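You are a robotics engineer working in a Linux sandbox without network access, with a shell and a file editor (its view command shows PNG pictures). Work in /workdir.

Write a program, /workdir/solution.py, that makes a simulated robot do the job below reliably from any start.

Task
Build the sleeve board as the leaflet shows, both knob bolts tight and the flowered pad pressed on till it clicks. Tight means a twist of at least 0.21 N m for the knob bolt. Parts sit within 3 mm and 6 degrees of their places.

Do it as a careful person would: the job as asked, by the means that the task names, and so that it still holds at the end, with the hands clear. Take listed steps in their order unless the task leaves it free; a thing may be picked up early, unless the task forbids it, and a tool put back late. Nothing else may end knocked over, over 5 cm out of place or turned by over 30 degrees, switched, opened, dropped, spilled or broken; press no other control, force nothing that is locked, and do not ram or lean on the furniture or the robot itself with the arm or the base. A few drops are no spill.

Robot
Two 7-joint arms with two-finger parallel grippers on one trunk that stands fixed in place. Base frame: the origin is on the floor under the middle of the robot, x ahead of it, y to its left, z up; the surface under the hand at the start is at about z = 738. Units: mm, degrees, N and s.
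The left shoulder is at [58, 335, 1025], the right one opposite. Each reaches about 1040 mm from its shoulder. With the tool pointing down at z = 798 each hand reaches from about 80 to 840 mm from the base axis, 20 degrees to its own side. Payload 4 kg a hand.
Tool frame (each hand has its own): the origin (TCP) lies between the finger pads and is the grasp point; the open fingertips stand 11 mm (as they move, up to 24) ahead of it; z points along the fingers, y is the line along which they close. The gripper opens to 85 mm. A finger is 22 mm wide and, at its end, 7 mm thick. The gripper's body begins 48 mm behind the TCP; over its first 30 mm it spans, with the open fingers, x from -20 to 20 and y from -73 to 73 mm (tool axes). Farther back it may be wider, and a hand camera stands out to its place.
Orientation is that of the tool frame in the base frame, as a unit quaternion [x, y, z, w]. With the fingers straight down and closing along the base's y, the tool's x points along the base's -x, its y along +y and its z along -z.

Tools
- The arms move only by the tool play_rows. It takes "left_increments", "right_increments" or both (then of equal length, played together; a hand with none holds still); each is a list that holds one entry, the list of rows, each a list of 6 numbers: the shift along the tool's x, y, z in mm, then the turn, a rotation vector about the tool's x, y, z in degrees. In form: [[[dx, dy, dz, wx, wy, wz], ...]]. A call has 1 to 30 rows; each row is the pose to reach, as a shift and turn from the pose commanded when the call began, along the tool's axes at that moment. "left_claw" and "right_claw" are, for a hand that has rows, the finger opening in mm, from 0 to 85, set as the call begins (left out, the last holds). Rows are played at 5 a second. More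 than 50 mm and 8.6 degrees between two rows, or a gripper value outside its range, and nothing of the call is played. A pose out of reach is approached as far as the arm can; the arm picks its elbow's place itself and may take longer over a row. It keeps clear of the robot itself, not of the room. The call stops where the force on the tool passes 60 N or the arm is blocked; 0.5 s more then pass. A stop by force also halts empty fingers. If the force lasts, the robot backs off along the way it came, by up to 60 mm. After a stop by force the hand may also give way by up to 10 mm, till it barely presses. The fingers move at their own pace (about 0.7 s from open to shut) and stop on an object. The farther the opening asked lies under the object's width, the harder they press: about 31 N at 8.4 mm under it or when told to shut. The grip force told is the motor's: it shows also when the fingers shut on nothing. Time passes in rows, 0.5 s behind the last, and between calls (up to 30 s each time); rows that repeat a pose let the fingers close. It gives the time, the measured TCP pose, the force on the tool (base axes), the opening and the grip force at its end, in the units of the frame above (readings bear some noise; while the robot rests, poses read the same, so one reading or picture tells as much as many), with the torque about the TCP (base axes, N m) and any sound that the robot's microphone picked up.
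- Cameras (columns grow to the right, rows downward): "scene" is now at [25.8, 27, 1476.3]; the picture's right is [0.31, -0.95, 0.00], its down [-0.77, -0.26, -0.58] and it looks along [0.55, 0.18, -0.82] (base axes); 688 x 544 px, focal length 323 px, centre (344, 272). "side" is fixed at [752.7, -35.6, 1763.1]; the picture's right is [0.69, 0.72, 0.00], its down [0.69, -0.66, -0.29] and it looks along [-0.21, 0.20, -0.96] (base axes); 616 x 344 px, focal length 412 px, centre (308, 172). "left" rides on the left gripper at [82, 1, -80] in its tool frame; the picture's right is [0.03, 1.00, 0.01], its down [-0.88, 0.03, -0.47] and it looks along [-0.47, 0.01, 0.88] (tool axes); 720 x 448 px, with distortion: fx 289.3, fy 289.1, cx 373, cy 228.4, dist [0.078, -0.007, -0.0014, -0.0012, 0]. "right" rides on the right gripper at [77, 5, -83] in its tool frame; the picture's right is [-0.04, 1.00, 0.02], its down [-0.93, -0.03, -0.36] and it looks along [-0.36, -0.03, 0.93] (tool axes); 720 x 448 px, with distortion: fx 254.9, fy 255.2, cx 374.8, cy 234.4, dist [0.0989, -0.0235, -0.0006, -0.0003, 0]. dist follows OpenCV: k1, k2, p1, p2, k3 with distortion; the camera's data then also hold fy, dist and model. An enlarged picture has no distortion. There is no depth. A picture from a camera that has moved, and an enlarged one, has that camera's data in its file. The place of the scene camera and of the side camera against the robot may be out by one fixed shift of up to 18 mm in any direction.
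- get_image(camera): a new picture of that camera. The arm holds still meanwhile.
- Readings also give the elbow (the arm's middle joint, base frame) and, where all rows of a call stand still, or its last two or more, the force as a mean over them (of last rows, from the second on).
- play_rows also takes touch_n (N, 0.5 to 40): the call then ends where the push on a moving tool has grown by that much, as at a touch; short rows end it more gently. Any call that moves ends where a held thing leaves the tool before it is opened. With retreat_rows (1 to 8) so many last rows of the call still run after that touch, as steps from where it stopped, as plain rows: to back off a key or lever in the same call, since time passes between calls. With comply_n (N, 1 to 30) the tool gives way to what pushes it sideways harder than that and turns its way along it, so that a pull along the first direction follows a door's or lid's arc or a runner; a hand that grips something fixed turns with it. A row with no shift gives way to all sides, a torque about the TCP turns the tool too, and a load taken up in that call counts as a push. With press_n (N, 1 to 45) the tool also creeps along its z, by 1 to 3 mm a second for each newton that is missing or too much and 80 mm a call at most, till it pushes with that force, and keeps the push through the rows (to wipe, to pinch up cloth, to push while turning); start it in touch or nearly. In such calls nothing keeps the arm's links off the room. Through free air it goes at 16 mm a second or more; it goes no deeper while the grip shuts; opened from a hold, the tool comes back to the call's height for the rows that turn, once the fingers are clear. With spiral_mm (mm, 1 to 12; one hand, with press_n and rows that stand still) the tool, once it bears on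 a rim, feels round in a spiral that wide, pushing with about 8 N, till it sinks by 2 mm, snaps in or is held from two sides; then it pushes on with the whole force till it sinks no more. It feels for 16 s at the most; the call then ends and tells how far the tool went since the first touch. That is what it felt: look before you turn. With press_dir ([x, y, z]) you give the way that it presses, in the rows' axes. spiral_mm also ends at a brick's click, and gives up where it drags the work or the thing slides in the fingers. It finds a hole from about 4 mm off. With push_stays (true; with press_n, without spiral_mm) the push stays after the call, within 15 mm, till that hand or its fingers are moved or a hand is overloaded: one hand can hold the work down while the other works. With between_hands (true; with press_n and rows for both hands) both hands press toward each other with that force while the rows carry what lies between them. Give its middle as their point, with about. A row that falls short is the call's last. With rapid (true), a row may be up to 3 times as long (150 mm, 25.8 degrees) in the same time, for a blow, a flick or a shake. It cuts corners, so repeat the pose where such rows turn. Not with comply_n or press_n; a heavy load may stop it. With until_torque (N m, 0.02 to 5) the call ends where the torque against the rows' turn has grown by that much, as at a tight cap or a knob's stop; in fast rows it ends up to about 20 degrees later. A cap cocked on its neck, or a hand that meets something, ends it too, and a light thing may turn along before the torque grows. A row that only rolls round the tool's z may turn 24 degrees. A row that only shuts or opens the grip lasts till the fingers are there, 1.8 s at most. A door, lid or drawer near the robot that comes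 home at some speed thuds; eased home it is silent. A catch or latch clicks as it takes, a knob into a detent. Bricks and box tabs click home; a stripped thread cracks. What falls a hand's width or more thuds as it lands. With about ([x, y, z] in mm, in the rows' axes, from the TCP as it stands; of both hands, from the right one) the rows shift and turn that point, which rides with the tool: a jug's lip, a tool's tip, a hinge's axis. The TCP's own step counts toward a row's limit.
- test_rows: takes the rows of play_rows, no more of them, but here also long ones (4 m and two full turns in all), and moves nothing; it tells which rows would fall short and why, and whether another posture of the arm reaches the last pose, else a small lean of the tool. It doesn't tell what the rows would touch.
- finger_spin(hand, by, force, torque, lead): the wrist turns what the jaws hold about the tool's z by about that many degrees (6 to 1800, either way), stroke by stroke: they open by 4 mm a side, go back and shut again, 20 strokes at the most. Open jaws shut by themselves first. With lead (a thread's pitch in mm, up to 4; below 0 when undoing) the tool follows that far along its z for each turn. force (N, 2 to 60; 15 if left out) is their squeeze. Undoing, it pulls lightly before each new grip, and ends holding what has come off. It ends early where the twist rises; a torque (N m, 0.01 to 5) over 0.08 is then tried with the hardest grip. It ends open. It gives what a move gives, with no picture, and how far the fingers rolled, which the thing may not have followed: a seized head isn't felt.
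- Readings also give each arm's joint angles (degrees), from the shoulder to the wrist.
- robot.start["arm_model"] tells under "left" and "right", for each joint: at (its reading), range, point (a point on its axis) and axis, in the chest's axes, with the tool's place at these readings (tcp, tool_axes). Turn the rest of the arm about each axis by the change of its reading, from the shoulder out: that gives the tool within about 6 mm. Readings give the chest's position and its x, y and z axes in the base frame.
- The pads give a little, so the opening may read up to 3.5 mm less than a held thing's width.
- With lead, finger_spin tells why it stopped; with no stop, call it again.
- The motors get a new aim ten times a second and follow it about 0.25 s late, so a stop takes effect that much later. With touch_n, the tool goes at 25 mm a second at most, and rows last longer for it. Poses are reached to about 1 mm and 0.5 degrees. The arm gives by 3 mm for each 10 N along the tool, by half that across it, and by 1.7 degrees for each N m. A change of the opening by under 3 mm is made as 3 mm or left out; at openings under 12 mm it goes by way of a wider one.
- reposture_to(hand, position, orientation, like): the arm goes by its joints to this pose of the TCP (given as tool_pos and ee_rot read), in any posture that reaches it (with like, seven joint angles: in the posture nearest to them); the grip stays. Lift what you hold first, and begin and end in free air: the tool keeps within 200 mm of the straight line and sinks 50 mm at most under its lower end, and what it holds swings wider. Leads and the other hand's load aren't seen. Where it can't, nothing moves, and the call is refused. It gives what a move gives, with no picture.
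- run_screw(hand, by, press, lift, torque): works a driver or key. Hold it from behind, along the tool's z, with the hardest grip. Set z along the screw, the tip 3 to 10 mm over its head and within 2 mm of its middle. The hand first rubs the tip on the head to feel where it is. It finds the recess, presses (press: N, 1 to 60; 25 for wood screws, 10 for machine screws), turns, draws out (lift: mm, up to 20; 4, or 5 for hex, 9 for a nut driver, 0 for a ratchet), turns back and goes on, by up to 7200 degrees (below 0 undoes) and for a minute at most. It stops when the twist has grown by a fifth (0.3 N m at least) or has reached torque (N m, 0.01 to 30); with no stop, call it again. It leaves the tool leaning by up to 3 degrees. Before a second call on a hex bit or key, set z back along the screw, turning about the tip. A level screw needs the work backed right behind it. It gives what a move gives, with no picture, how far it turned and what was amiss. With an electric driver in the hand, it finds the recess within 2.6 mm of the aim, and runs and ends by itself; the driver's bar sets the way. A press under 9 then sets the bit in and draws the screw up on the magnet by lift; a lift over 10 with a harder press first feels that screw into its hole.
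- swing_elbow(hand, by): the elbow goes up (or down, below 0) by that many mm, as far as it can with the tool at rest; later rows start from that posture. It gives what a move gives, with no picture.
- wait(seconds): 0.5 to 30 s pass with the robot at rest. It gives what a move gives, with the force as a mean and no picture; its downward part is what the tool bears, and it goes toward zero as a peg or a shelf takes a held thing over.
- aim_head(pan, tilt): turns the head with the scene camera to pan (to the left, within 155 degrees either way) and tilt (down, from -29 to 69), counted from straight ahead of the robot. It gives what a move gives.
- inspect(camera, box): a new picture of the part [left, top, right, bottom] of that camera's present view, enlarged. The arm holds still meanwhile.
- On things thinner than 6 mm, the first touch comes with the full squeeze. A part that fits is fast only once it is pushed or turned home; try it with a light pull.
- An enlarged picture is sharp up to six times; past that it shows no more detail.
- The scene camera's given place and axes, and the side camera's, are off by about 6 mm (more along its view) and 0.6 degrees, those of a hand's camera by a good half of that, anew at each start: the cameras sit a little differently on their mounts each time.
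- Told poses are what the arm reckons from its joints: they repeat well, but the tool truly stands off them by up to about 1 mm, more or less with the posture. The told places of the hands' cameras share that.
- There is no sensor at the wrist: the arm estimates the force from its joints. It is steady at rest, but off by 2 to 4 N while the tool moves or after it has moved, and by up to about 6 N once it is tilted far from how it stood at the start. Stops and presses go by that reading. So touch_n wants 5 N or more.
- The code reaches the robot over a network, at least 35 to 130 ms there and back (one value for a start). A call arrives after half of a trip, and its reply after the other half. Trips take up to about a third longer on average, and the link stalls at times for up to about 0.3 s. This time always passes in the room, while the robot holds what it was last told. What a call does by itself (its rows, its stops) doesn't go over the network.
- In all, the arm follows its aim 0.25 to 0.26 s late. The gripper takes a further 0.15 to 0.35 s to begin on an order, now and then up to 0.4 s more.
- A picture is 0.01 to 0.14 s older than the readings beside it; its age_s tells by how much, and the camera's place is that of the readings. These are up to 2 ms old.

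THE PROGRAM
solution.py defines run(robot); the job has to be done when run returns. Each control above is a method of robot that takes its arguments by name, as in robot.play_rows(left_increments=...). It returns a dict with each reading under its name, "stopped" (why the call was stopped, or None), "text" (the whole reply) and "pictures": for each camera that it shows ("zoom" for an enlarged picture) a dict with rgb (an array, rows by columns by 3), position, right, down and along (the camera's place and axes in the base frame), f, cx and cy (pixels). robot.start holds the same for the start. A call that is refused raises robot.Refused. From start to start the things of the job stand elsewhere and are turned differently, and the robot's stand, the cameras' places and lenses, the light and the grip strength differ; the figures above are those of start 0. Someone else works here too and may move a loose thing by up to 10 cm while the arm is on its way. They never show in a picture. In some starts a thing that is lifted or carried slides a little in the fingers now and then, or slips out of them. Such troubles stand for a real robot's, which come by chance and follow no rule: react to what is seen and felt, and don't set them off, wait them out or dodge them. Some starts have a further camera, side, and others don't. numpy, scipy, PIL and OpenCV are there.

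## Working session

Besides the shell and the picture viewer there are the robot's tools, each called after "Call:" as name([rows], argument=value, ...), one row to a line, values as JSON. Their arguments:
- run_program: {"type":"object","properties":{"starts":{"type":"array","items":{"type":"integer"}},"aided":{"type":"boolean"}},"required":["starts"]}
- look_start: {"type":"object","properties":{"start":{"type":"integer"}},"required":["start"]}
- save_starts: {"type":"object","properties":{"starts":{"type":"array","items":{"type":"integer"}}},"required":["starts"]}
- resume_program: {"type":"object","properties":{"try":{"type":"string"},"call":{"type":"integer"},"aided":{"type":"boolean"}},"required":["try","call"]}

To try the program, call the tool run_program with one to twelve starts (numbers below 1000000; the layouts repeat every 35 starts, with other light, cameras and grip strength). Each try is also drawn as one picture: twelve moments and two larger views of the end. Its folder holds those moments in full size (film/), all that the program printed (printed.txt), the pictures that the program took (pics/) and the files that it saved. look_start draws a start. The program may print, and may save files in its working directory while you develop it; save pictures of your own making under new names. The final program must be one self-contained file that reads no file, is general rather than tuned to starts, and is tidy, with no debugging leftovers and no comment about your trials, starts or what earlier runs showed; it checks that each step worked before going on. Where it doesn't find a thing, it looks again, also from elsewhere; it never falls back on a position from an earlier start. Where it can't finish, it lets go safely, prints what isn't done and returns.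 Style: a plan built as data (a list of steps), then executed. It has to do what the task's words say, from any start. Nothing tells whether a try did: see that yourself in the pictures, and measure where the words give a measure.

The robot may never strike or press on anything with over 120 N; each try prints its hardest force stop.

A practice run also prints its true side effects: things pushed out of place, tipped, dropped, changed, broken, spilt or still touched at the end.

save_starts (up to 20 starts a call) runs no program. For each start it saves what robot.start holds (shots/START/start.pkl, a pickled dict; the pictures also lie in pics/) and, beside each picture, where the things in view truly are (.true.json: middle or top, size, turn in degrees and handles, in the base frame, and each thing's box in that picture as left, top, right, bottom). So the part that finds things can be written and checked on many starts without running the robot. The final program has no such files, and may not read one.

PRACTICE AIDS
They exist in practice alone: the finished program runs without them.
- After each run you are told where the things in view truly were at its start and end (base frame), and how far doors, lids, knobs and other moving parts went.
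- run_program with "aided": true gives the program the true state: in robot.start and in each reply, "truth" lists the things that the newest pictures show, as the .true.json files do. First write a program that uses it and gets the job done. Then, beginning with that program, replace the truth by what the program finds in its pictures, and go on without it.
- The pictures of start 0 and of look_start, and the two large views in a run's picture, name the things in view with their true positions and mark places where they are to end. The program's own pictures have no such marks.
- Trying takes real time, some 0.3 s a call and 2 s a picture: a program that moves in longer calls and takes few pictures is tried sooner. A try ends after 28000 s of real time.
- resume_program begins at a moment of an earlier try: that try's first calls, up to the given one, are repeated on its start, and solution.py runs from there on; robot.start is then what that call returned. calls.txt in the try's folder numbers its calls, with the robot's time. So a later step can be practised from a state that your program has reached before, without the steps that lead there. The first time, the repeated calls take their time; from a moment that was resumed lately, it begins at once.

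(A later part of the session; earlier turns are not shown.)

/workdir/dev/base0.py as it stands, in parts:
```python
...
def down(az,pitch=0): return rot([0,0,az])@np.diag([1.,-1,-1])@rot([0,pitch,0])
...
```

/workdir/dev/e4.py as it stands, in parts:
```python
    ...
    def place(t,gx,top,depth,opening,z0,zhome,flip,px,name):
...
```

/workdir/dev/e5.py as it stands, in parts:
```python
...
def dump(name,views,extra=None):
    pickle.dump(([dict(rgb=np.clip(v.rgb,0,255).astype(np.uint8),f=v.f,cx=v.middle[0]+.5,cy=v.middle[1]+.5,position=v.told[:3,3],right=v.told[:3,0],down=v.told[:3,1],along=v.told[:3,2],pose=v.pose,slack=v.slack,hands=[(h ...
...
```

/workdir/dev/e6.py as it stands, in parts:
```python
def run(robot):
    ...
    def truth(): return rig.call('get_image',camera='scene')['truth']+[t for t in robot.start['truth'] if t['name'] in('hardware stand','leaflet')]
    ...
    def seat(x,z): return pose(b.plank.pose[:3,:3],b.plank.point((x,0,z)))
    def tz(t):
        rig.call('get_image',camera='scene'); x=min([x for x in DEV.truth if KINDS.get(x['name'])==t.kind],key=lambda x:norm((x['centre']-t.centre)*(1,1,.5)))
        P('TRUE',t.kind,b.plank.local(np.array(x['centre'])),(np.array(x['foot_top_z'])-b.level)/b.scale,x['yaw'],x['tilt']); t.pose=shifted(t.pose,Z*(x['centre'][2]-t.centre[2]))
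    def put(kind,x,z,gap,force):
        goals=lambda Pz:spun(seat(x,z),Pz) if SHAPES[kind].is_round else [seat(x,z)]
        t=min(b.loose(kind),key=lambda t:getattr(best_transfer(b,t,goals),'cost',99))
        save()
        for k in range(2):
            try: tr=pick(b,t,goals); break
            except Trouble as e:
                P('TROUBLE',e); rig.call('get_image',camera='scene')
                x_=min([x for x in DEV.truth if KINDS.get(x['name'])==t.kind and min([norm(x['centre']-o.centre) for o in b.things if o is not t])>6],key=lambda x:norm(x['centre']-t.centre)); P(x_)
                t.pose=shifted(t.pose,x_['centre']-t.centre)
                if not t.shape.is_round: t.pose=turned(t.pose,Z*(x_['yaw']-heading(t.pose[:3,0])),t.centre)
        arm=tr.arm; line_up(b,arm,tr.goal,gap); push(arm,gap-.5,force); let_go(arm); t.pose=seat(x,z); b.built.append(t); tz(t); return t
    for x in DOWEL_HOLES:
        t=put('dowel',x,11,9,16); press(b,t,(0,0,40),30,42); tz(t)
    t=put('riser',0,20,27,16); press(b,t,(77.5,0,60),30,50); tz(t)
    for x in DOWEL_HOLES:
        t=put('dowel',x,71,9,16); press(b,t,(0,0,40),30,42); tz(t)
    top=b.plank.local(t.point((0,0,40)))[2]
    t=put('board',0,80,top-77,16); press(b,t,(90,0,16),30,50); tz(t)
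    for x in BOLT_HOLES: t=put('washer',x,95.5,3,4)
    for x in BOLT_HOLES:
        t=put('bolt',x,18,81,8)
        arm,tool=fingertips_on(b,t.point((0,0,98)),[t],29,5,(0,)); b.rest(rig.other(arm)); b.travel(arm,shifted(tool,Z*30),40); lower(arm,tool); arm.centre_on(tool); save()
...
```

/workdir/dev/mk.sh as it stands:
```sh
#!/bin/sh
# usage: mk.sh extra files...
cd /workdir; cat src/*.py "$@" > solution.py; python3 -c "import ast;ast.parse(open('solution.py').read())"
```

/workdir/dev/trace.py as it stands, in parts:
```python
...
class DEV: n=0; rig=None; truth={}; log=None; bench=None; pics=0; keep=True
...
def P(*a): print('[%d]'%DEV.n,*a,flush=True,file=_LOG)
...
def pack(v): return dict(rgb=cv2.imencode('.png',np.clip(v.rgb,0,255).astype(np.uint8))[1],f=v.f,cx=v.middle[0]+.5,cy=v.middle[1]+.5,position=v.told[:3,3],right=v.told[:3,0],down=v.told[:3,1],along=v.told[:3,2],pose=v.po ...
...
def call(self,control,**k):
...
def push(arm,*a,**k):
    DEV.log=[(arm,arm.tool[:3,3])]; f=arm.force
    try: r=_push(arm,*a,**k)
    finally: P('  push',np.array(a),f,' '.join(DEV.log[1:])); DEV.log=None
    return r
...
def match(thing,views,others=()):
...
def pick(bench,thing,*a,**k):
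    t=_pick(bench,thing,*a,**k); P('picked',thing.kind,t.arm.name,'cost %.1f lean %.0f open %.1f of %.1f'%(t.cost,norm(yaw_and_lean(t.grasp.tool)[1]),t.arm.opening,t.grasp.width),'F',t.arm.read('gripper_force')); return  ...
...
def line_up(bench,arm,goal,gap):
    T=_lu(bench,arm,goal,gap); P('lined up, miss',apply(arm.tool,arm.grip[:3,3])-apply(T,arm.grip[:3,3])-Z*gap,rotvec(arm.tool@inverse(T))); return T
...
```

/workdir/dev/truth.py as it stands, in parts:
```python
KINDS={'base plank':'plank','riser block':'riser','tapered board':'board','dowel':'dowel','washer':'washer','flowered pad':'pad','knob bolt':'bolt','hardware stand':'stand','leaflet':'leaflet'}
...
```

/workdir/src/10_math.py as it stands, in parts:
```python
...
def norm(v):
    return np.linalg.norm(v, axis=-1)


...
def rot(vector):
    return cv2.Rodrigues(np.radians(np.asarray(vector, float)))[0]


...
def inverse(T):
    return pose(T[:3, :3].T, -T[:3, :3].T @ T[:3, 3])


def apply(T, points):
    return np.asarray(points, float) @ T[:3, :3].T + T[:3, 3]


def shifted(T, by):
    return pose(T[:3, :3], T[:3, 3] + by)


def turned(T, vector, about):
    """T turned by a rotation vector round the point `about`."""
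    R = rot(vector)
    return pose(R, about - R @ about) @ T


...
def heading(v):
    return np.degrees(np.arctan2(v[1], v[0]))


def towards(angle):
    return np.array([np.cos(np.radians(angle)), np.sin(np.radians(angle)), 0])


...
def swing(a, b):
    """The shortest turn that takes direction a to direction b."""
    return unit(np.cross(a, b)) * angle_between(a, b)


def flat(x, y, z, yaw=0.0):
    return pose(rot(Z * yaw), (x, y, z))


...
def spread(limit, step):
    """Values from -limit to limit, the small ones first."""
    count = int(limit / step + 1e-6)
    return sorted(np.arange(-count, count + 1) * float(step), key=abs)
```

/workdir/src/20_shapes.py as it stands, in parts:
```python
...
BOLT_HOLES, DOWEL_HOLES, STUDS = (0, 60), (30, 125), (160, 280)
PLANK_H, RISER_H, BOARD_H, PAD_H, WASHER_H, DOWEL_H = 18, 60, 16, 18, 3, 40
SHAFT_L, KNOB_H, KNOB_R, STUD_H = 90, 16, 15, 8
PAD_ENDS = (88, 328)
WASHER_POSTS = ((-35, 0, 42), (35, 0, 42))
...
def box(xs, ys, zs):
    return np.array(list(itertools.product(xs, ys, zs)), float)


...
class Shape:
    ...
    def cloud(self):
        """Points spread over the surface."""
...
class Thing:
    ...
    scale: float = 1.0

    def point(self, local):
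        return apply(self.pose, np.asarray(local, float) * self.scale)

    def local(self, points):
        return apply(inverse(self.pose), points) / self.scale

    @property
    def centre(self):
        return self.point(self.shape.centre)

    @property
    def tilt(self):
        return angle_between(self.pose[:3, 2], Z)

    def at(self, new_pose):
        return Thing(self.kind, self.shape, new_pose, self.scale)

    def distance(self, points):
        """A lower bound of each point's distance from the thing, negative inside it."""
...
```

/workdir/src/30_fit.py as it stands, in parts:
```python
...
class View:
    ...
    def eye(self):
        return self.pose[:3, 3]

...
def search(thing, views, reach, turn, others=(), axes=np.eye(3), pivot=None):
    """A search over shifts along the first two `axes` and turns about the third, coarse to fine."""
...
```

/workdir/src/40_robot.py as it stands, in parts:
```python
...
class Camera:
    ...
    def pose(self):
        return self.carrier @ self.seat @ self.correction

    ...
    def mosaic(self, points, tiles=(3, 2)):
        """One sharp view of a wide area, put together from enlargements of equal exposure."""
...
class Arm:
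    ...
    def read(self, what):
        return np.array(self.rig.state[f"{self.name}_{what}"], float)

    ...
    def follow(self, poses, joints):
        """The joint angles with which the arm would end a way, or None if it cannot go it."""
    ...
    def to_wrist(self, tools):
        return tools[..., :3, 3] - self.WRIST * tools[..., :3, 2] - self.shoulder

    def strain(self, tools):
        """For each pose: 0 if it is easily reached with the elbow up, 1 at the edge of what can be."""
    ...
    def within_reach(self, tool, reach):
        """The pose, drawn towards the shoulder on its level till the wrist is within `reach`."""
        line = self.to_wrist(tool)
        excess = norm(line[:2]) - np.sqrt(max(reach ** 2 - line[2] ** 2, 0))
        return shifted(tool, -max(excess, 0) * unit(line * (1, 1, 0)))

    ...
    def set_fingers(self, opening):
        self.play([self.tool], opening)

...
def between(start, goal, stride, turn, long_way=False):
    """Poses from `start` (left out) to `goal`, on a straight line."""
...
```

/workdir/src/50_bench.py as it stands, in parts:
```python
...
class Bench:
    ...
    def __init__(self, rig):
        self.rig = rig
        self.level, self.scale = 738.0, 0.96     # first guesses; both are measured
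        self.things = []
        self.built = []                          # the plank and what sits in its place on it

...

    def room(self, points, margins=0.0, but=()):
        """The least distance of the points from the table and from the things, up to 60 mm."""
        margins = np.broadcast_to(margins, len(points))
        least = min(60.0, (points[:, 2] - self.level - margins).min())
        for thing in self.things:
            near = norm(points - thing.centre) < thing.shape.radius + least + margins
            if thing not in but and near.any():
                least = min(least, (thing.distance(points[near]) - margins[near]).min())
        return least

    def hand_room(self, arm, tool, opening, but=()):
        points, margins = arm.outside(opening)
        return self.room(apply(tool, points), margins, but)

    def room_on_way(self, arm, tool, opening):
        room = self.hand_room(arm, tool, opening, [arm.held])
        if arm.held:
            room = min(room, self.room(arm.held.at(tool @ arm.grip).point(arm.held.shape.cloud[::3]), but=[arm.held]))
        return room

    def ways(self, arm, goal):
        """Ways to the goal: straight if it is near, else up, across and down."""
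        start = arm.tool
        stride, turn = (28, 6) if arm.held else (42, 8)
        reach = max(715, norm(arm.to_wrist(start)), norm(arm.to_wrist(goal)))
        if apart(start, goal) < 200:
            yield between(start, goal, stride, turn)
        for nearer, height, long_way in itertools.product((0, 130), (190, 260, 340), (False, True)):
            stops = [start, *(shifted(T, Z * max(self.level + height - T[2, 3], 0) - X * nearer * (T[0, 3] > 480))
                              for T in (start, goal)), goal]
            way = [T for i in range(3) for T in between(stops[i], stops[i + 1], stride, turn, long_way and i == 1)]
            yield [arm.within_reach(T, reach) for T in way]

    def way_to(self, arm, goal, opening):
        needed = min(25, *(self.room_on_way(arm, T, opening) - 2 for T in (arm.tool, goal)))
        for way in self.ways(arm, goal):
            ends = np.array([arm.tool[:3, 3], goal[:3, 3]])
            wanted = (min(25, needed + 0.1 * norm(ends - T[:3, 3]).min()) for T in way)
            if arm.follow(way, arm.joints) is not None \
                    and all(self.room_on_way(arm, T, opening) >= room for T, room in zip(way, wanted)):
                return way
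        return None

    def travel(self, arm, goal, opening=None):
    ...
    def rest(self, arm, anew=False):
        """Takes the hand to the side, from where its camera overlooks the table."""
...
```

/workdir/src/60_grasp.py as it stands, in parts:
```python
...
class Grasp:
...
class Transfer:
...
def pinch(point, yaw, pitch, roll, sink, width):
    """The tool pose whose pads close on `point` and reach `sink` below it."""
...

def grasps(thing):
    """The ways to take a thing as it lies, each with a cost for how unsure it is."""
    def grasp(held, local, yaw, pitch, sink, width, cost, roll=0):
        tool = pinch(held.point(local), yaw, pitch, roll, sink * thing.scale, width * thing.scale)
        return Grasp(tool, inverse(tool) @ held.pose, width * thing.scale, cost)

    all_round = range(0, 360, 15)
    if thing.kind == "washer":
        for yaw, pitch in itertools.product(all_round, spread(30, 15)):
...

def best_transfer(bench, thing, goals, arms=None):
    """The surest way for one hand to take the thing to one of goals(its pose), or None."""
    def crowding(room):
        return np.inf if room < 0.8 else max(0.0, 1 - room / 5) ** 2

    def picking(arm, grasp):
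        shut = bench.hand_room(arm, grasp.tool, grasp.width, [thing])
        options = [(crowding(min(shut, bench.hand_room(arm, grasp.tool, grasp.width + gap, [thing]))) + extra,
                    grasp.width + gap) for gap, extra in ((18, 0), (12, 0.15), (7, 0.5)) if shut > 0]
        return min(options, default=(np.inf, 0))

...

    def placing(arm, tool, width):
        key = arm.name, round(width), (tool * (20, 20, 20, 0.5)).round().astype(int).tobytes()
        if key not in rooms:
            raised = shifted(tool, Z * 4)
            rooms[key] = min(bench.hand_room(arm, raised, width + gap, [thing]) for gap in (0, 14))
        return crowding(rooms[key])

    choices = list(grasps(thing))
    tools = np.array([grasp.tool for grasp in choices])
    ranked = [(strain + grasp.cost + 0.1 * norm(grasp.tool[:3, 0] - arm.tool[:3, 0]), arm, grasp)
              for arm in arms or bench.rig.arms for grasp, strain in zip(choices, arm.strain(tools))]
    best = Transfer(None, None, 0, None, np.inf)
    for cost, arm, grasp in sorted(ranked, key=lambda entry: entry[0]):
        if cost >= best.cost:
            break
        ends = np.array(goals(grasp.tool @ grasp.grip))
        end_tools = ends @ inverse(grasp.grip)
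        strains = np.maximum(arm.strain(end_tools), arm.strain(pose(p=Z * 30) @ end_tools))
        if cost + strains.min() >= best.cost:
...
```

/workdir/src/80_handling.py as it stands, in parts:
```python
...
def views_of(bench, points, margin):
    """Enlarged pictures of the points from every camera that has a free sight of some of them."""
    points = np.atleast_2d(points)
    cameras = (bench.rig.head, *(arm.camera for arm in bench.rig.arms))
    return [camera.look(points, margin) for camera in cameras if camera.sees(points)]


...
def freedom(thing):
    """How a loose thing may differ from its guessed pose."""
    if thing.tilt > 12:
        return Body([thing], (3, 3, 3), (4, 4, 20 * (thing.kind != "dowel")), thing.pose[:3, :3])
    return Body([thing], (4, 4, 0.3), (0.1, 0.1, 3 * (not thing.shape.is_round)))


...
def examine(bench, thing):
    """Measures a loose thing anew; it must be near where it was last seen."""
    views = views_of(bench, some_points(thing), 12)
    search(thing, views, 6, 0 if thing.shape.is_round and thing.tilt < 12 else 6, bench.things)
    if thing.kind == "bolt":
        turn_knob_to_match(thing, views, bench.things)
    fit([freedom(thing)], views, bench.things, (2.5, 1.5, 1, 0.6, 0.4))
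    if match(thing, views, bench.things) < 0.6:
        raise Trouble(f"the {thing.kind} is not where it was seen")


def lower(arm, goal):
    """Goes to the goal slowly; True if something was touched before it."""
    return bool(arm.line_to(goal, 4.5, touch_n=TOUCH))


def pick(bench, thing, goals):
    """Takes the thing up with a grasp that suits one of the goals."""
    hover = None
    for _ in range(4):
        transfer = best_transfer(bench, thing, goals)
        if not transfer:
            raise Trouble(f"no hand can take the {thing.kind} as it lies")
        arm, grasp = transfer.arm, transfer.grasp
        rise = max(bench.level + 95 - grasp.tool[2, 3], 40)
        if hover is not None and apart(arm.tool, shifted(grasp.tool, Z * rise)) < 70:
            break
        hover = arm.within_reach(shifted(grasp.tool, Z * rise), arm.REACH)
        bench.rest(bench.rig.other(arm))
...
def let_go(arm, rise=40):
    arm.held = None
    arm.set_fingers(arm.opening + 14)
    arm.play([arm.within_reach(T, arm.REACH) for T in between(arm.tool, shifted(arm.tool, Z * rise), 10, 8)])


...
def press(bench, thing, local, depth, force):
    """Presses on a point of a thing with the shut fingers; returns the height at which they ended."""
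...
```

```bash
cd /workdir; python3 - <<'E'
s=open('src/50_bench.py').read()
a=s.index('        """Ways to the goal'); b=s.index("    def way_to(")
s=s[:a]+'''        """Ways to the goal, the low ones first: straight, then up, across and down."""
        start = arm.tool
        stride, turn = (24, 6) if arm.held else (42, 8)
        reach = max(715, norm(arm.to_wrist(start)), norm(arm.to_wrist(goal)))
        for nearer, long_way, height in itertools.product((0, 130), (False, True), (0, 110, 150, 200, 260, 340)):
            stops = [start, *(shifted(T, Z * max(self.level + height - T[2, 3], 0) - X * nearer * (T[0, 3] > 480))
                              for T in (start, goal)), goal]
            way = [T for i in range(3) for T in between(stops[i], stops[i + 1], stride, turn, long_way and i == 1)]
            yield [arm.within_reach(T, reach) for T in way]

'''+s[b:]
s=s.replace('''            wanted = (min(25, needed + 0.1 * norm(ends - T[:3, 3]).min()) for T in way)
            if arm.follow(way, arm.joints) is not None \\
                    and all(self.room_on_way(arm, T, opening) >= room for T, room in zip(way, wanted)):''','''            wanted = (min(25 if arm.held else 45, needed + 0.15 * norm(ends - T[:3, 3]).min()) for T in way)
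            if all(self.room_on_way(arm, T, opening) >= room for T, room in zip(way, wanted)) \\
                    and arm.follow(way, arm.joints) is not None:''')
s=s.replace('''        self.things = []
''','''        self.edges = None                        # of the table top, as lines
        self.things = []
''')
s=s.replace('''    def room(self,''','''    def inland(self, points):
        """How far each point is from the table's edge, negative beyond it."""
        return -(points[..., :2] @ self.edges[:, :2].T + self.edges[:, 2]).max(-1)

    def room(self,''')
open('src/50_bench.py','w').write(s)

s=open('src/60_grasp.py').read()
a=s.index("def grasps("); b=s.index("def best_transfer(")
s=s[:a]+'''def grasps(thing, makeshift=False):
    """The ways to take a thing as it lies, each with a cost for how unsure it is.

    Makeshift grasps are good enough to move the thing on the table, not to fit it.
    """
    def grasp(held, local, yaw, pitch, sink, width, cost, roll=0):
        """Yaw and pitch count in the thing's frame; for a lying rod, from its heading."""
        frame = held.pose
        if held.kind in ("dowel", "bolt") and held.lies:
            frame = flat(0, 0, 0, heading(-held.pose[:3, 2]))
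        point = apply(inverse(frame), held.point(local))
        tool = frame @ pinch(point, yaw, pitch, roll, sink * thing.scale, width * thing.scale)
        return Grasp(tool, inverse(tool) @ held.pose, width * thing.scale, cost)

    all_round = range(0, 360, 15)
    if thing.kind == "washer":
        for yaw, pitch, sink in itertools.product(all_round, spread(30, 15), (3.2, 1.5)):
            if sink > 2 or not pitch:
                yield grasp(thing, (0, 0, 1.5), yaw, pitch, sink, 24, abs(pitch) / 15 + (sink < 2))
    elif thing.kind == "dowel" and not thing.lies:
        for yaw, pitch in itertools.product(all_round, spread(45, 15)):
            yield grasp(thing, (0, 0, 30), yaw, pitch, 12, 12, (pitch / 40) ** 2)
    elif thing.kind == "dowel":
        upended = thing.at(thing.pose @ pose(rot(X * 180), Z * DOWEL_H * thing.scale))
        for held, pitch, z, sink in itertools.product((thing, upended), spread(60, 15), (28, 33), (4.7, 8)):
            cost = (pitch / 60) ** 2 + ((held.tilt - pitch) / 60) ** 2 + (z - 28) / 20 + (8 - sink) / 10
            yield grasp(held, (0, 0, z), 0, pitch, sink, 12, cost)
            yield grasp(held, (0, 0, z), 180, -pitch, sink, 12, cost + 0.5)
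    elif thing.kind == "bolt" and not thing.lies:
        for yaw, pitch in itertools.product(all_round, (-45, -30)):
            yield grasp(thing, KNOB, yaw, pitch, 11, 29, 0)
    elif thing.kind == "bolt":
        for pitch, sink in itertools.product(range(0, 71, 10), (11, 7)):
            cost = ((pitch - 45) / (90 if makeshift else 25)) ** 2 + (11 - sink) / 8
            yield grasp(thing, KNOB, 0, pitch, sink, 29, cost)
            yield grasp(thing, KNOB, 180, -pitch, sink, 29, cost + (0.2 if makeshift else 3))
    else:
        middle, z, sink, width, taper = {"riser": (67, 48, 13, 43.6, 0), "board": (133, 10, 8, 60.7, 0.094),
                                         "pad": (200, 9, 7, 53.7, 0.095)}[thing.kind]
        for yaw, pitch, off, roll in itertools.product((0, 180), spread(45, 15), spread(30, 15), spread(8, 4)):
            cost = (pitch / 40) ** 2 + (off / 25) ** 2 + abs(roll) / 3
            yield grasp(thing, (middle + off, 0, z), yaw, pitch, sink - 0.55 * abs(roll), width - taper * off, cost, roll)
        if makeshift and thing.kind == "board":
            for yaw, pitch in itertools.product(all_round, (15, 30, 45)):
                yield grasp(thing, (STUDS[0], 0, BOARD_H + 3), yaw, pitch, 2.2, 7.5, 3 + (pitch / 40) ** 2)


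def spun(goal, thing_pose, tilt=0.0):
    """The thing on the goal's origin with its axis at this tilt, in every turn about the vertical."""
    axis = thing_pose[:3, 2]
    wanted = Z * np.cos(np.radians(tilt)) + towards(heading(axis)) * np.sin(np.radians(tilt))
    R = rot(swing(axis, wanted)) @ thing_pose[:3, :3]
    return [pose(rot(Z * yaw) @ R, goal[:3, 3]) for yaw in range(0, 360, 15)]


'''+s[b:]
s=s.replace("def best_transfer(bench, thing, goals, arms=None):","def best_transfer(bench, thing, goals, makeshift=False):")
s=s.replace("list(grasps(thing))","list(grasps(thing, makeshift))").replace("for arm in arms or bench.rig.arms","for arm in bench.rig.arms")
s=s.replace('''        shut = bench.hand_room(arm, grasp.tool, grasp.width, [thing])
        options = [(crowding(min(shut, bench.hand_room(arm, grasp.tool, grasp.width + gap, [thing]))) + extra,''','''        tool = shifted(grasp.tool, Z * 1.5 * (thing.kind == "washer"))
        shut = bench.hand_room(arm, tool, grasp.width, [thing])
        options = [(crowding(min(shut, bench.hand_room(arm, tool, grasp.width + gap, [thing]))) + extra,''')
s+='''

def stopover(bench, thing, goals):
    """Goals on the bare table for a thing that no hand can take straight to its place."""
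    def resting(thing_pose):
        poses = np.array(spun(np.eye(4), thing_pose, LYING_BOLT * (thing.kind == "bolt")))
        for T in poses:
            T[:3, 3] = -np.r_[thing.at(T).centre[:2], -3 * thing.scale * (thing.kind == "bolt") - 0.5]
        return poses

    def moved(poses, spots):
        return (np.array([pose(p=spot) for spot in spots])[:, None] @ poses).reshape(-1, 4, 4)

    spots = box(range(280, 800, 30), range(-450, 600, 30), [bench.level])
    spots = spots[[bench.inland(spot) > 45 and bench.room(spot[None] + Z * 17, but=[thing]) > 16 for spot in spots]]
    laid = resting(thing.pose)
    poses = moved(laid, spots)
    costs = 0.5 * np.maximum(0, 1 - np.repeat(bench.inland(spots), len(laid)) / 100)
    onward, hither = [np.full(len(poses), np.inf)], [np.full(len(poses), np.inf)]
    for arm in bench.rig.arms:
        for grasp in grasps(thing.at(laid[0])):
            if grasp.cost < 1.5:
                end = arm.strain(np.array(goals(grasp.tool @ grasp.grip)) @ inverse(grasp.grip)).min()
                onward.append(grasp.cost + end + arm.strain(poses @ inverse(grasp.grip)))
        usable = [(grasp.cost + arm.strain(grasp.tool[None])[0], grasp) for grasp in grasps(thing, True)]
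        for cost, grasp in sorted(usable, key=lambda entry: entry[0])[:40]:
            hither.append(cost + arm.strain(poses @ inverse(thing.pose) @ grasp.tool))
    costs += np.min(onward, axis=0) + np.min(hither, axis=0) + norm(poses[:, :3, 3] - thing.pose[:3, 3]) / 2000
    start, best, trials = thing.pose, (np.inf, None), 0
    for i in costs.argsort()[:np.isfinite(costs).sum()]:
        points = thing.at(poses[i]).point(thing.shape.cloud[::5])
        if costs[i] + 0.8 > best[0] or trials > 40:
            break
        if bench.inland(points).min() < 15 or bench.room(points, but=[thing], table=False) < 18:
            continue

        def there(thing_pose, i=i):
            if thing.kind in ("dowel", "washer"):
                return spun(poses[i], thing_pose)
            return [poses[i]]

        trials += 1
        first = best_transfer(bench, thing, there, True)
        thing.pose = poses[i]
        second = first and best_transfer(bench, thing, goals)
        thing.pose = start
        if second and first.cost + second.cost < best[0]:
            best = first.cost + second.cost, there
    return best[1]
'''
open('src/60_grasp.py','w').write(s)

s=open('src/50_bench.py').read()
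s=s.replace("def room(self, points, margins=0.0, but=()):","def room(self, points, margins=0.0, but=(), table=True):")
s=s.replace("least = min(60.0, (points[:, 2] - self.level - margins).min())","least = min(60.0, (points[:, 2] - self.level - margins).min()) if table else 60.0")
open('src/50_bench.py','w').write(s)
s=open('src/20_shapes.py').read()
s=s.replace("PAD_ENDS =","KNOB = (0, 0, SHAFT_L + KNOB_H / 2)\nLYING_BOLT = 82.2   # its axis' angle from the vertical\nPAD_ENDS =",1)
s=s.replace('''    def at(self, new_pose):''','''    @property
    def lies(self):
        return self.tilt > 15

    def at(self, new_pose):''')
open('src/20_shapes.py','w').write(s)
s=open('src/80_handling.py').read()
s=s.replace("def pick(bench, thing, goals):","def pick(bench, thing, goals, makeshift=False):").replace("best_transfer(bench, thing, goals)","best_transfer(bench, thing, goals, makeshift)")
s=s.replace("thing.tilt > 12","thing.lies").replace("thing.tilt < 12","not thing.lies")
s+='''

def lay_aside(bench, thing, goals):
    """Moves the thing to a better place on the table."""
    transfer = pick(bench, thing, goals, makeshift=True)
    arm, tool = transfer.arm, transfer.goal @ inverse(transfer.arm.grip)
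    bench.travel(arm, shifted(tool, Z * 35))
    lower(arm, tool)
    let_go(arm)
'''
open('src/80_handling.py','w').write(s)

s=open('dev/e6.py').read()
a=s.index("        for k in range(2):"); b=s.index("    for x in DOWEL_HOLES:")
s=s[:a]+'''        for k in range(4):
            try:
                tr=best_transfer(b,t,goals)
                if not tr or tr.cost>2.6:
                    t1=time.process_time(); g=stopover(b,t,goals); P('stopover',g and g(t.pose)[0][:3,3],time.process_time()-t1); lay_aside(b,t,g)
                tr=pick(b,t,goals); line_up(b,tr.arm,tr.goal,gap); break
            except Trouble as e:
                P('TROUBLE',e)
                if k==3 or 'sit in' in str(e): raise
                for a in rig.arms: a.held=None; a.set_fingers(60); b.rest(a)
                rig.call('get_image',camera='scene')
                x_=min([x for x in DEV.truth if KINDS.get(x['name'])==t.kind and min([norm(x['centre']-o.centre) for o in b.things if o is not t])>6],key=lambda x:norm(x['centre']-t.centre)); P(x_)
                vs=[rig.head.mosaic(box((210,960),(-560,660),(738,)))]; pickle.dump(([pack(v) for v in vs],truth(),dict(corr=[c.correction for c in cams],level=b.level,scale=b.scale)),open('survey%d.pkl'%DEV.n,'wb'))
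                t.pose=pose(rot(Z*x_['yaw'])@rot(Y*x_['tilt'])); t.pose=shifted(t.pose,x_['centre']-t.centre)
                if t.lies:
                    vs=views_of(b,t.centre,60); t.pose=max([t.at(turned(t.pose,Z*a,t.centre)) for a in range(0,360,15)],key=lambda c:search(c,vs,2,8)).pose
        arm=tr.arm; push(arm,gap-.5,force); let_go(arm); t.pose=pose(tr.goal[:3,:3],seat(x,z)[:3,3]); b.built.append(t); tz(t); return t
    b.edges=ConvexHull(np.vstack([t.point(t.shape.cloud)[:,:2]+d for t in b.things for d in((-25,0),(0,50),(0,-50))])).equations
'''+s[b:]
s=s.replace("press(b,t,(77.5,0,60),30,50); tz(t)","press(b,t,(77.5,0,60),30,30); tz(t)")
open('dev/e6.py','w').write(s)
E
dev/mk.sh dev/truth.py dev/trace.py dev/e6.py
```

```text
(no output)
```

Call:
run_program(starts=[0,12,29,3], aided=true)

```text
start 0: the program ran to its end; ended at 1062 s after 735 calls; force stops 0; side effects: none; picture: runs/017_start0/film.png
truly, at the start (base frame, mm): base plank middle [566.0, 159.0, 746.0], turned -67.0 degrees; riser block middle [447.0, 490.0, 767.0], turned -141.0 degrees; tapered board middle [600.0, 473.0, 749.0], turned 112.0 degrees; dowel middle [743.0, -50.0, 757.0], turned -92.0 degrees; dowel middle [364.0, 172.0, 757.0], turned -148.0 degrees; dowel middle [617.0, 87.0, 775.0], turned 103.0 degrees; dowel middle [595.0, -228.0, 757.0], turned -29.0 degrees; washer middle [634.0, -88.0, 781.0], turned 88.0 degrees; washer middle [653.0, -154.0, 781.0], turned -77.0 degrees; flowered pad middle [412.0, 210.0, 746.0], turned 108.0 degrees; knob bolt middle [432.0, 11.0, 747.0], turned -177.0 degrees; knob bolt middle [487.0, -98.0, 747.0], turned 92.0 degrees; hardware stand middle [643.0, -121.0, 761.0], turned -74.0 degrees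; leaflet middle [876.0, 276.0, 877.0], turned -79.0 degrees
truly, at the end (base frame, mm): base plank middle [565.0, 159.0, 746.0], turned -67.0 degrees; riser block middle [533.0, 234.0, 785.0], turned -67.0 degrees; tapered board middle [564.0, 159.0, 827.0], turned -67.0 degrees; dowel middle [518.0, 268.0, 808.0], turned -90.0 degrees; dowel middle [556.0, 181.0, 761.0], turned -148.0 degrees; dowel middle [518.0, 268.0, 761.0], turned 103.0 degrees; dowel middle [555.0, 182.0, 808.0], turned 90.0 degrees; washer middle [507.0, 295.0, 832.0], turned 89.0 degrees; washer middle [529.0, 240.0, 832.0], turned -71.0 degrees; flowered pad middle [588.0, 105.0, 839.0], turned -66.0 degrees; knob bolt middle [633.0, 231.0, 747.0], turned 18.0 degrees; knob bolt middle [507.0, 295.0, 797.0], turned -165.0 degrees

start 12: the program crashed; ended at 546 s after 487 calls; force stops 0; side effects: none; picture: runs/017_start12/film.png
truly, at the start (base frame, mm): base plank middle [541.0, 19.0, 749.0], turned -102.0 degrees; riser block middle [471.0, 420.0, 769.0], turned -107.0 degrees; tapered board middle [698.0, 103.0, 752.0], turned -113.0 degrees; dowel middle [476.0, 0.0, 760.0], turned -145.0 degrees; dowel middle [505.0, -11.0, 777.0], turned -140.0 degrees; dowel middle [571.0, -148.0, 760.0], turned 107.0 degrees; dowel middle [520.0, -122.0, 777.0], turned 51.0 degrees; washer middle [421.0, -327.0, 782.0], turned 93.0 degrees; washer middle [425.0, -392.0, 782.0], turned 76.0 degrees; flowered pad middle [401.0, 103.0, 749.0], turned -106.0 degrees; knob bolt middle [581.0, -221.0, 750.0], turned -124.0 degrees; knob bolt middle [574.0, -328.0, 750.0], turned -67.0 degrees; hardware stand middle [423.0, -360.0, 763.0], turned -87.0 degrees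; leaflet middle [892.0, 0.0, 874.0], turned -95.0 degrees
truly, at the end (base frame, mm): base plank middle [542.0, 19.0, 749.0], turned -102.0 degrees; riser block middle [559.0, 95.0, 786.0], turned -102.0 degrees; tapered board middle [542.0, 19.0, 825.0], turned -102.0 degrees; dowel middle [567.0, 129.0, 808.0], turned -148.0 degrees; dowel middle [547.0, 42.0, 763.0], turned -145.0 degrees; dowel middle [547.0, 42.0, 808.0], turned 112.0 degrees; dowel middle [566.0, 129.0, 763.0], turned 56.0 degrees; washer middle [560.0, 102.0, 831.0], turned 101.0 degrees; washer middle [573.0, 156.0, 831.0], turned 122.0 degrees; flowered pad middle [401.0, 103.0, 749.0], turned -106.0 degrees; knob bolt middle [581.0, -221.0, 750.0], turned -124.0 degrees; knob bolt middle [669.0, -20.0, 750.0], turned 49.0 degrees; leaflet middle [892.0, 0.0, 874.0], turned -95.0 degrees
Traceback (most recent call last):
  File "solution.py", line 1439, in run
    arm,tool=fingertips_on(b,t.point((0,0,98)),[t],29,5,(0,)); b.rest(rig.other(arm)); b.travel(arm,shifted(tool,Z*30),40); lower(arm,tool); arm.centre_on(tool); save()
             ~~~~~~~~~~~~~^^^^^^^^^^^^^^^^^^^^^^^^^^^^^^^^^^^
  File "solution.py", line 1272, in fingertips_on
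    raise Trouble("no hand reaches the work")
<run_path>.Trouble: no hand reaches the work

start 29: the program crashed; ended at 939 s after 647 calls; force stops 0; side effects: none; picture: runs/017_start29/film.png
truly, at the start (base frame, mm): base plank middle [620.0, 149.0, 743.0], turned -84.0 degrees; riser block middle [601.0, 495.0, 763.0], turned -118.0 degrees; tapered board middle [816.0, 245.0, 746.0], turned -98.0 degrees; dowel middle [680.0, 8.0, 771.0], turned -49.0 degrees; dowel middle [634.0, 127.0, 771.0], turned 73.0 degrees; dowel middle [801.0, -183.0, 753.0], turned 137.0 degrees; dowel middle [513.0, -164.0, 753.0], turned -84.0 degrees; washer middle [669.0, -124.0, 776.0], turned -91.0 degrees; washer middle [659.0, -191.0, 776.0], turned -121.0 degrees; flowered pad middle [517.0, 55.0, 743.0], turned -86.0 degrees; knob bolt middle [899.0, -61.0, 744.0], turned -106.0 degrees; knob bolt middle [737.0, -334.0, 743.0], turned 137.0 degrees; hardware stand middle [664.0, -157.0, 757.0], turned -98.0 degrees
truly, at the end (base frame, mm): base plank middle [620.0, 149.0, 743.0], turned -84.0 degrees; riser block middle [611.0, 228.0, 780.0], turned -84.0 degrees; tapered board middle [620.0, 149.0, 821.0], turned -84.0 degrees; dowel middle [608.0, 264.0, 803.0], turned -39.0 degrees; dowel middle [608.0, 264.0, 757.0], turned 75.0 degrees; dowel middle [617.0, 173.0, 803.0], turned 145.0 degrees; dowel middle [617.0, 173.0, 757.0], turned -84.0 degrees; washer middle [605.0, 292.0, 826.0], turned -98.0 degrees; washer middle [611.0, 235.0, 826.0], turned -119.0 degrees; flowered pad middle [517.0, 55.0, 743.0], turned -86.0 degrees; knob bolt middle [899.0, -61.0, 744.0], turned -106.0 degrees; knob bolt middle [605.0, 293.0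, 792.0], turned 160.0 degrees
Traceback (most recent call last):
  File "solution.py", line 1438, in run
    t=put('bolt',x,18,81,8)
  File "solution.py", line 1415, in put
    t1=time.process_time(); g=stopover(b,t,goals); P('stopover',g and g(t.pose)[0][:3,3],time.process_time()-t1); lay_aside(b,t,g)
                                                                                                                  ~~~~~~~~~^^^^^^^
  File "solution.py", line 1292, in lay_aside
    transfer = pick(bench, thing, goals, makeshift=True)
  File "solution.py", line 1368, in pick
    t=_pick(bench,thing,*a,**k); P('picked',thing.kind,t.arm.name,'cost %.1f lean %.0f open %.1f of %.1f'%(t.cost,norm(yaw_and_lean(t.grasp.tool)[1]),t.arm.opening,t.grasp.width),'F',t.arm.read('gripper_force')); return t
  File "solution.py", line 1175, in pick
    raise Trouble(f"no hand can take the {thing.kind} as it lies")
<run_path>.Trouble: no hand can take the bolt as it lies

start 3: the program crashed; ended at 1067 s after 666 calls; force stops 0; side effects: none; picture: runs/017_start3/film.png
truly, at the start (base frame, mm): base plank middle [643.0, 18.0, 759.0], turned -86.0 degrees; riser block middle [710.0, 337.0, 780.0], turned -6.0 degrees; tapered board middle [854.0, 57.0, 762.0], turned 100.0 degrees; dowel middle [599.0, -377.0, 770.0], turned 109.0 degrees; dowel middle [580.0, -92.0, 756.0], turned 98.0 degrees; dowel middle [785.0, -95.0, 770.0], turned -44.0 degrees; dowel middle [581.0, -233.0, 770.0], turned -99.0 degrees; washer middle [691.0, -285.0, 793.0], turned 92.0 degrees; washer middle [691.0, -354.0, 793.0], turned 87.0 degrees; flowered pad middle [522.0, 364.0, 759.0], turned -107.0 degrees; knob bolt middle [534.0, -175.0, 760.0], turned -81.0 degrees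; knob bolt middle [751.0, -195.0, 760.0], turned -121.0 degrees; hardware stand middle [691.0, -320.0, 774.0], turned -89.0 degrees
truly, at the end (base frame, mm): base plank middle [641.0, 19.0, 759.0], turned -86.0 degrees; riser block middle [636.0, 101.0, 798.0], turned -86.0 degrees; tapered board middle [641.0, 20.0, 839.0], turned -87.0 degrees; dowel middle [640.0, 44.0, 774.0], turned 109.0 degrees; dowel middle [639.0, 44.0, 820.0], turned -48.0 degrees; dowel middle [633.0, 137.0, 774.0], turned 21.0 degrees; washer middle [635.0, 109.0, 845.0], turned 93.0 degrees; washer middle [632.0, 168.0, 845.0], turned -117.0 degrees; flowered pad middle [522.0, 364.0, 759.0], turned -107.0 degrees; knob bolt middle [632.0, 168.0, 809.0], turned -4.0 degrees; knob bolt middle [751.0, -195.0, 760.0], turned -121.0 degrees; hardware stand middle [691.0, -320.0, 774.0], turned -89.0 degrees; leaflet middle [1025.0, 116.0, 882.0], turned -81.0 degrees
Traceback (most recent call last):
  File "solution.py", line 1438, in run
    t=put('bolt',x,18,81,8)
  File "solution.py", line 1415, in put
    t1=time.process_time(); g=stopover(b,t,goals); P('stopover',g and g(t.pose)[0][:3,3],time.process_time()-t1); lay_aside(b,t,g)
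                                                                                                                  ~~~~~~~~~^^^^^^^
  File "solution.py", line 1292, in lay_aside
    transfer = pick(bench, thing, goals, makeshift=True)
  File "solution.py", line 1368, in pick
    t=_pick(bench,thing,*a,**k); P('picked',thing.kind,t.arm.name,'cost %.1f lean %.0f open %.1f of %.1f'%(t.cost,norm(yaw_and_lean(t.grasp.tool)[1]),t.arm.opening,t.grasp.width),'F',t.arm.read('gripper_force')); return t
  File "solution.py", line 1175, in pick
    raise Trouble(f"no hand can take the {thing.kind} as it lies")
<run_path>.Trouble: no hand can take the bolt as it lies
```

```bash
cd /workdir; cat > dev/lg.py <<'E'
import sys,re
# usage: lg.py run from to [regex]; compacts push logs
f,a,b=sys.argv[1],int(sys.argv[2]),int(sys.argv[3]); rx=sys.argv[4] if len(sys.argv)>4 else ''
for l in open(f'/workdir/runs/{f}/log.txt'):
    m=re.match(r'\[(\d+)\]',l)
    if m and not a<=int(m.group(1))<=b: continue
    if not re.search(rx,l): continue
    if 'push [' in l and 'full' not in sys.argv: l=re.sub(r'\S+,\S+,-?(\S+):\S+,\S+,(\S+)',r'\1:\2',l)
    print(re.sub(' +',' ',l.rstrip())[:420])
E
python3 dev/lg.py 017_start0 240 800 'push|TRUE|!|TROUBLE|stopover|bolt|washer|pad|time|^\S+ \['
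```

```text
[245] push [32.08 30. ] [-0.2 2.2 -0.2] 0.8:0 2.1:0 2.2:4 2.2:8 2.2:11 2.2:15 2.2:18 2.2:20 2.2:26 2.2:28 2.3:31 2.2:9
[247] TRUE riser [66.67 -1.11 47.67] [17.4 77.88] -67.0 0
[277] push [ 8.5 16. ] [-0.3 1.4 2. ] 1.1:2 3.1:2 3.6:2 5.6:1 8.1:2 8.7:2 8.6:2
[280] TRUE dowel [30.37 -0.12 70.9 ] [50.67 90.99] -93.0 0
[304] push [32.8 42. ] [-0.7 1.6 1.6] 1.5:2 2.7:2 3.1:5 3.2:6 3.2:10 3.3:14 3.3:18 3.4:22 3.4:24 3.4:27 3.5:31 3.5:35 3.5:39 3.6:43 3.6:47 3.3:12
[306] TRUE dowel [30.37 -0.12 70.9 ] [50.67 90.99] -93.0 0
[336] push [ 8.5 16. ] [-0.9 1.9 0.7] 2.2:1 3.5:2 4.3:1 7.0:2 7.5:2 9.6:1 9.4:1
[339] TRUE dowel [124.37 -0.88 70.93] [50.67 90.99] 91.0 0
[362] push [32.8 42. ] [-1.4 1.1 2.1] 1.6:-0 3.0:0 3.1:2 3.2:5 3.2:9 3.3:13 3.3:15 3.3:19 3.3:23 3.4:26 3.4:28 3.5:32 3.5:35 3.5:38 3.6:41 3.6:44 3.6:47 3.3:17
[364] TRUE dowel [125.3 -1.27 70.93] [50.67 90.99] 91.0 0
[400] push [13.43 16. ] [-0.1 0.3 -2.1] 2.0:-1 2.7:-1 4.5:-1 6.3:-3 7.3:-2 8.9:-3 10.5:-1 12.5:-2 13.9:-1 13.5:-1
[403] TRUE board [149.3 -0.02 90.08] [ 77.88 101.07] -67.0 0
[425] push [32.93 50. ] [0.2 0.9 0.2] 1.2:0 3.7:1 3.8:3 3.8:6 3.8:10 3.8:13 3.8:17 3.8:20 3.8:23 3.9:27 3.9:30 3.9:33 3.9:37 3.9:40 3.9:44 3.9:47 3.9:50 3.9:53 3.8:16
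[427] TRUE board [149.3 -0.02 90.08] [ 77.88 101.07] -67.0 0
[431] examine washer[633.7 -87.8 780.7] y88.0 t0.0 true[634, -88, 781] y88 t0 m0.93 ['0.80', '0.95', '0.95']
[437] picked washer left cost 0.7 lean 0 open 22.8 of 23.8 F 30.7
[440] measure_grip washer[507. 295.2 862.7] y88.2 t0.8 true[507, 295, 862] y89 t1 m1.00 ['1.00']
[442] measure_grip washer[506.8 294.6 842. ] y88.5 t0.1 true[507, 295, 841] y89 t0 m1.00 ['1.00']
[450] push [2.5 4. ] [0.7 1. 0.2] 1.2:1 1.1:2 1.2:7 1.1:3
[453] TRUE washer [-0.18 0.15 95.19] [93. 96.03] 89.0 0
[457] examine washer[ 653.3 -154.3 780.9] y-77.0 t0.1 true[653, -154, 781] y-77 t0 m0.87 ['0.76', '0.89', '0.91']
[463] picked washer left cost 1.3 lean 15 open 22.0 of 23.8 F 31.5
[466] measure_grip washer[530.4 241.5 860.8] y-76.8 t0.3 true[531, 241, 861] y-71 t0 m0.96 ['0.96']
[468] measure_grip washer[530.7 241.3 842.5] y-77.0 t0.4 true[531, 241, 842] y-71 t1 m0.98 ['0.98']
[476] push [2.5 4. ] [1.2 1. 0.4] 1.2:2 2.4:2 3.2:2 3.2:2
[479] TRUE washer [61.1 -0.05 95.22] [93. 96.03] -71.0 0
[486] examine bolt[487. -98.5 745.2] y-154.3 t82.4 true[487, -98, 747] y92 t82 m0.83 ['0.71', '0.76', '0.95']
[492] picked bolt right cost 0.2 lean 40 open 29.6 of 28.8 F 31.1
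[497] measure_grip bolt[504.8 294.9 914.6] y-15.2 t0.5 true[503, 295, 914] y-178 t0 m0.78 ['0.07', '0.82', '0.91']
[501] measure_grip bolt[507.7 294.3 893.7] y-15.8 t0.3 true[506, 295, 893] y-178 t0 m0.78 ['0.09', '0.75', '0.92']
[560] push [80.5 8. ] [-0.7 1.3 -0.9] 2.1:-1 3.5:-1 4.7:-1 6.6:-0 8.1:-0 9.2:0 10.9:1 13.0:0 14.4:0 15.5:-0 17.7:0 18.7:1 19.8:0 21.9:1 23.2:2 24.4:1 26.2:1 27.8:1 28.9:0 31.3:0 32.1:-0 33.7:-1 34.9:-0 37.2:0 37.9:-0 39.4:-1 41.8:0 42.7:-0 44.0:0 45.6:-0 47.2:1 48.8:0 50.3:0 51.5:1 53.4:-0 54.8:0 56.2:0 57.4:1 59.9:0 61.0:0 62.3:0 64.2:1 65.6:0 66.6:0 69.0:1 70.2:1 71.0:0 72.9:-0 74.3:-1 76.5:-0 77.2:-0 79.0:-1 80.5:
[563] TRUE bolt [ 0.23 0.01 65.05] [ 12.36 118.21] -177.0 0
[574] ! finger_spin ['fingers rolled: 1030.0', 'strokes: 6'] ['fingers rolled', 'strokes']
[574] [-0.4 0.09 -2.44] [-0.09 -0.19 0.02] 44.0 754.5
[575] TRUE bolt [ 0.23 0.01 63.03] [ 9.34 115.18] -127.0 0
[576] ! finger_spin ['fingers rolled: 730.0', 'strokes: 5'] ['fingers rolled', 'strokes']
[576] [ 0.5 0.09 -4.34] [-0.25 -0.07 -0.2 ] 44.0 815.8
[577] TRUE bolt [ 0.23 0.01 61.01] [ 7.32 113.17] -137.0 0
[578] ! finger_spin ['fingers rolled: 373.0', 'strokes: 5', 'stopped: the twist at the wrist rose to the torque asked for'] ['fingers rolled', 'strokes']
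[578] [-0.2 0.69 -4.24] [-0.23 0.32 0.02] 44.0 866.8
[579] TRUE bolt [ 0.23 0.01 60.01] [ 6.31 112.16] -165.0 0
[585] examine bolt[431.5 11.3 745.1] y-68.0 t83.2 true[432, 11, 747] y-177 t82 m0.60 ['0.69', '0.53', '0.62']
[592] picked bolt left cost 1.9 lean 20 open 29.6 of 28.8 F 30.8
[595] measure_grip bolt[540.7 250. 918.2] y28.7 t10.7 true[530, 239, 913] y-133 t1 m0.71 ['0.71']
[597] measure_grip bolt[528.4 238.9 893.4] y28.8 t0.3 true[518, 228, 892] y-133 t10 m0.67 ['0.67']
[609] push [80.5 8. ] [ 0.8 -1.1 -1.7] 2.1:-1 3.2:0 4.7:0 5.2:3 5.2:5 5.2:9 5.2:1
[612] TRUE bolt [ 0.46 1.27 60.03] [ 6.31 112.16] -165.0 0
[616] ! finger_spin ['fingers rolled: 0.0', 'strokes: 0', 'stopped: the jaws are shut, and hold nothing'] ['fingers rolled', 'strokes']
[616] [-0.29 0.13 -0.04] [-0.36 -0.15 -0.08] 0.0 916.5
[617] TRUE bolt [ 0.46 1.27 60.03] [ 6.31 112.16] -165.0 0
[623] examine pad[412.2 210.5 747. ] y107.8 t0.2 true[412, 210, 746] y108 t0 m0.91 ['0.86', '1.00', '0.88']
[630] picked pad left cost 0.5 lean 0 open 54.5 of 53.3 F 30.4
[631] ! play_rows ['heard: thud', 'stopped in row 10 (left hand): the held thing left the tool; the commanded pose is now the measured one'] ['heard']
[631] TROUBLE the pad slipped out of the fingers
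[636] {'name': 'flowered pad', 'centre': [418.0, 198.0, 746.0], 'size': [237.0, 63.0, 18.0], 'yaw': 107.0, 'tilt': 0, 'foot_top_z': [738.0, 755.0]}
[648] examine pad[417.7 199. 747.1] y107.1 t0.2 true[418, 198, 746] y107 t0 m0.87 ['0.87', '0.99', '0.74']
[654] picked pad left cost 0.5 lean 0 open 54.5 of 53.3 F 30.9
[661] measure_grip pad[584.8 106.8 875.6] y-66.8 t0.6 true[584, 107, 874] y-67 t0 m0.81 ['0.58', '0.98', '0.87']
[665] measure_grip pad[586.3 105.6 855.4] y-66.7 t0.5 true[586, 106, 855] y-67 t0 m0.88 ['0.84', '0.98', '0.86']
[678] push [ 6.5 12. ] [-0.2 1.4 -0.2] 1.4:-1 2.7:-1 3.7:0 6.1:0 6.3:3 8.6:2 8.6:2
[681] TRUE pad [208.77 -0.35 104.39] [ 95.02 113.17] -66.0 0
[693] ! play_rows ['heard: snap'] ['heard']
[704] push [15.02 48. ] [0.9 0.7 1. ] 1.0:0 2.4:-1 3.2:4 3.3:7 3.4:10 4.0:12 4.1:15 4.1:19 4.6:20 4.6:23 4.6:26 4.6:30 4.6:34 4.6:37 4.6:40 4.6:43 4.6:46 4.6:49 4.7:54 4.6:19
[706] TRUE pad [209.17 0.58 102.38] [ 94.01 111.15] -66.0 0
[730] push [15.42 48. ] [1.4 1. 0.6] 2.1:-0 2.7:0 2.7:3 2.7:4 2.8:8 2.8:10 2.8:13 2.8:17 2.8:19 2.8:23 2.8:26 2.8:30 2.8:32 2.8:34 2.8:39 2.8:41 2.8:44 2.9:47 2.9:50 2.9:19
[732] TRUE pad [209.17 0.58 102.38] [ 94.01 111.15] -66.0 0
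[735] time 1059.6332912445068 37.708805604 119
```

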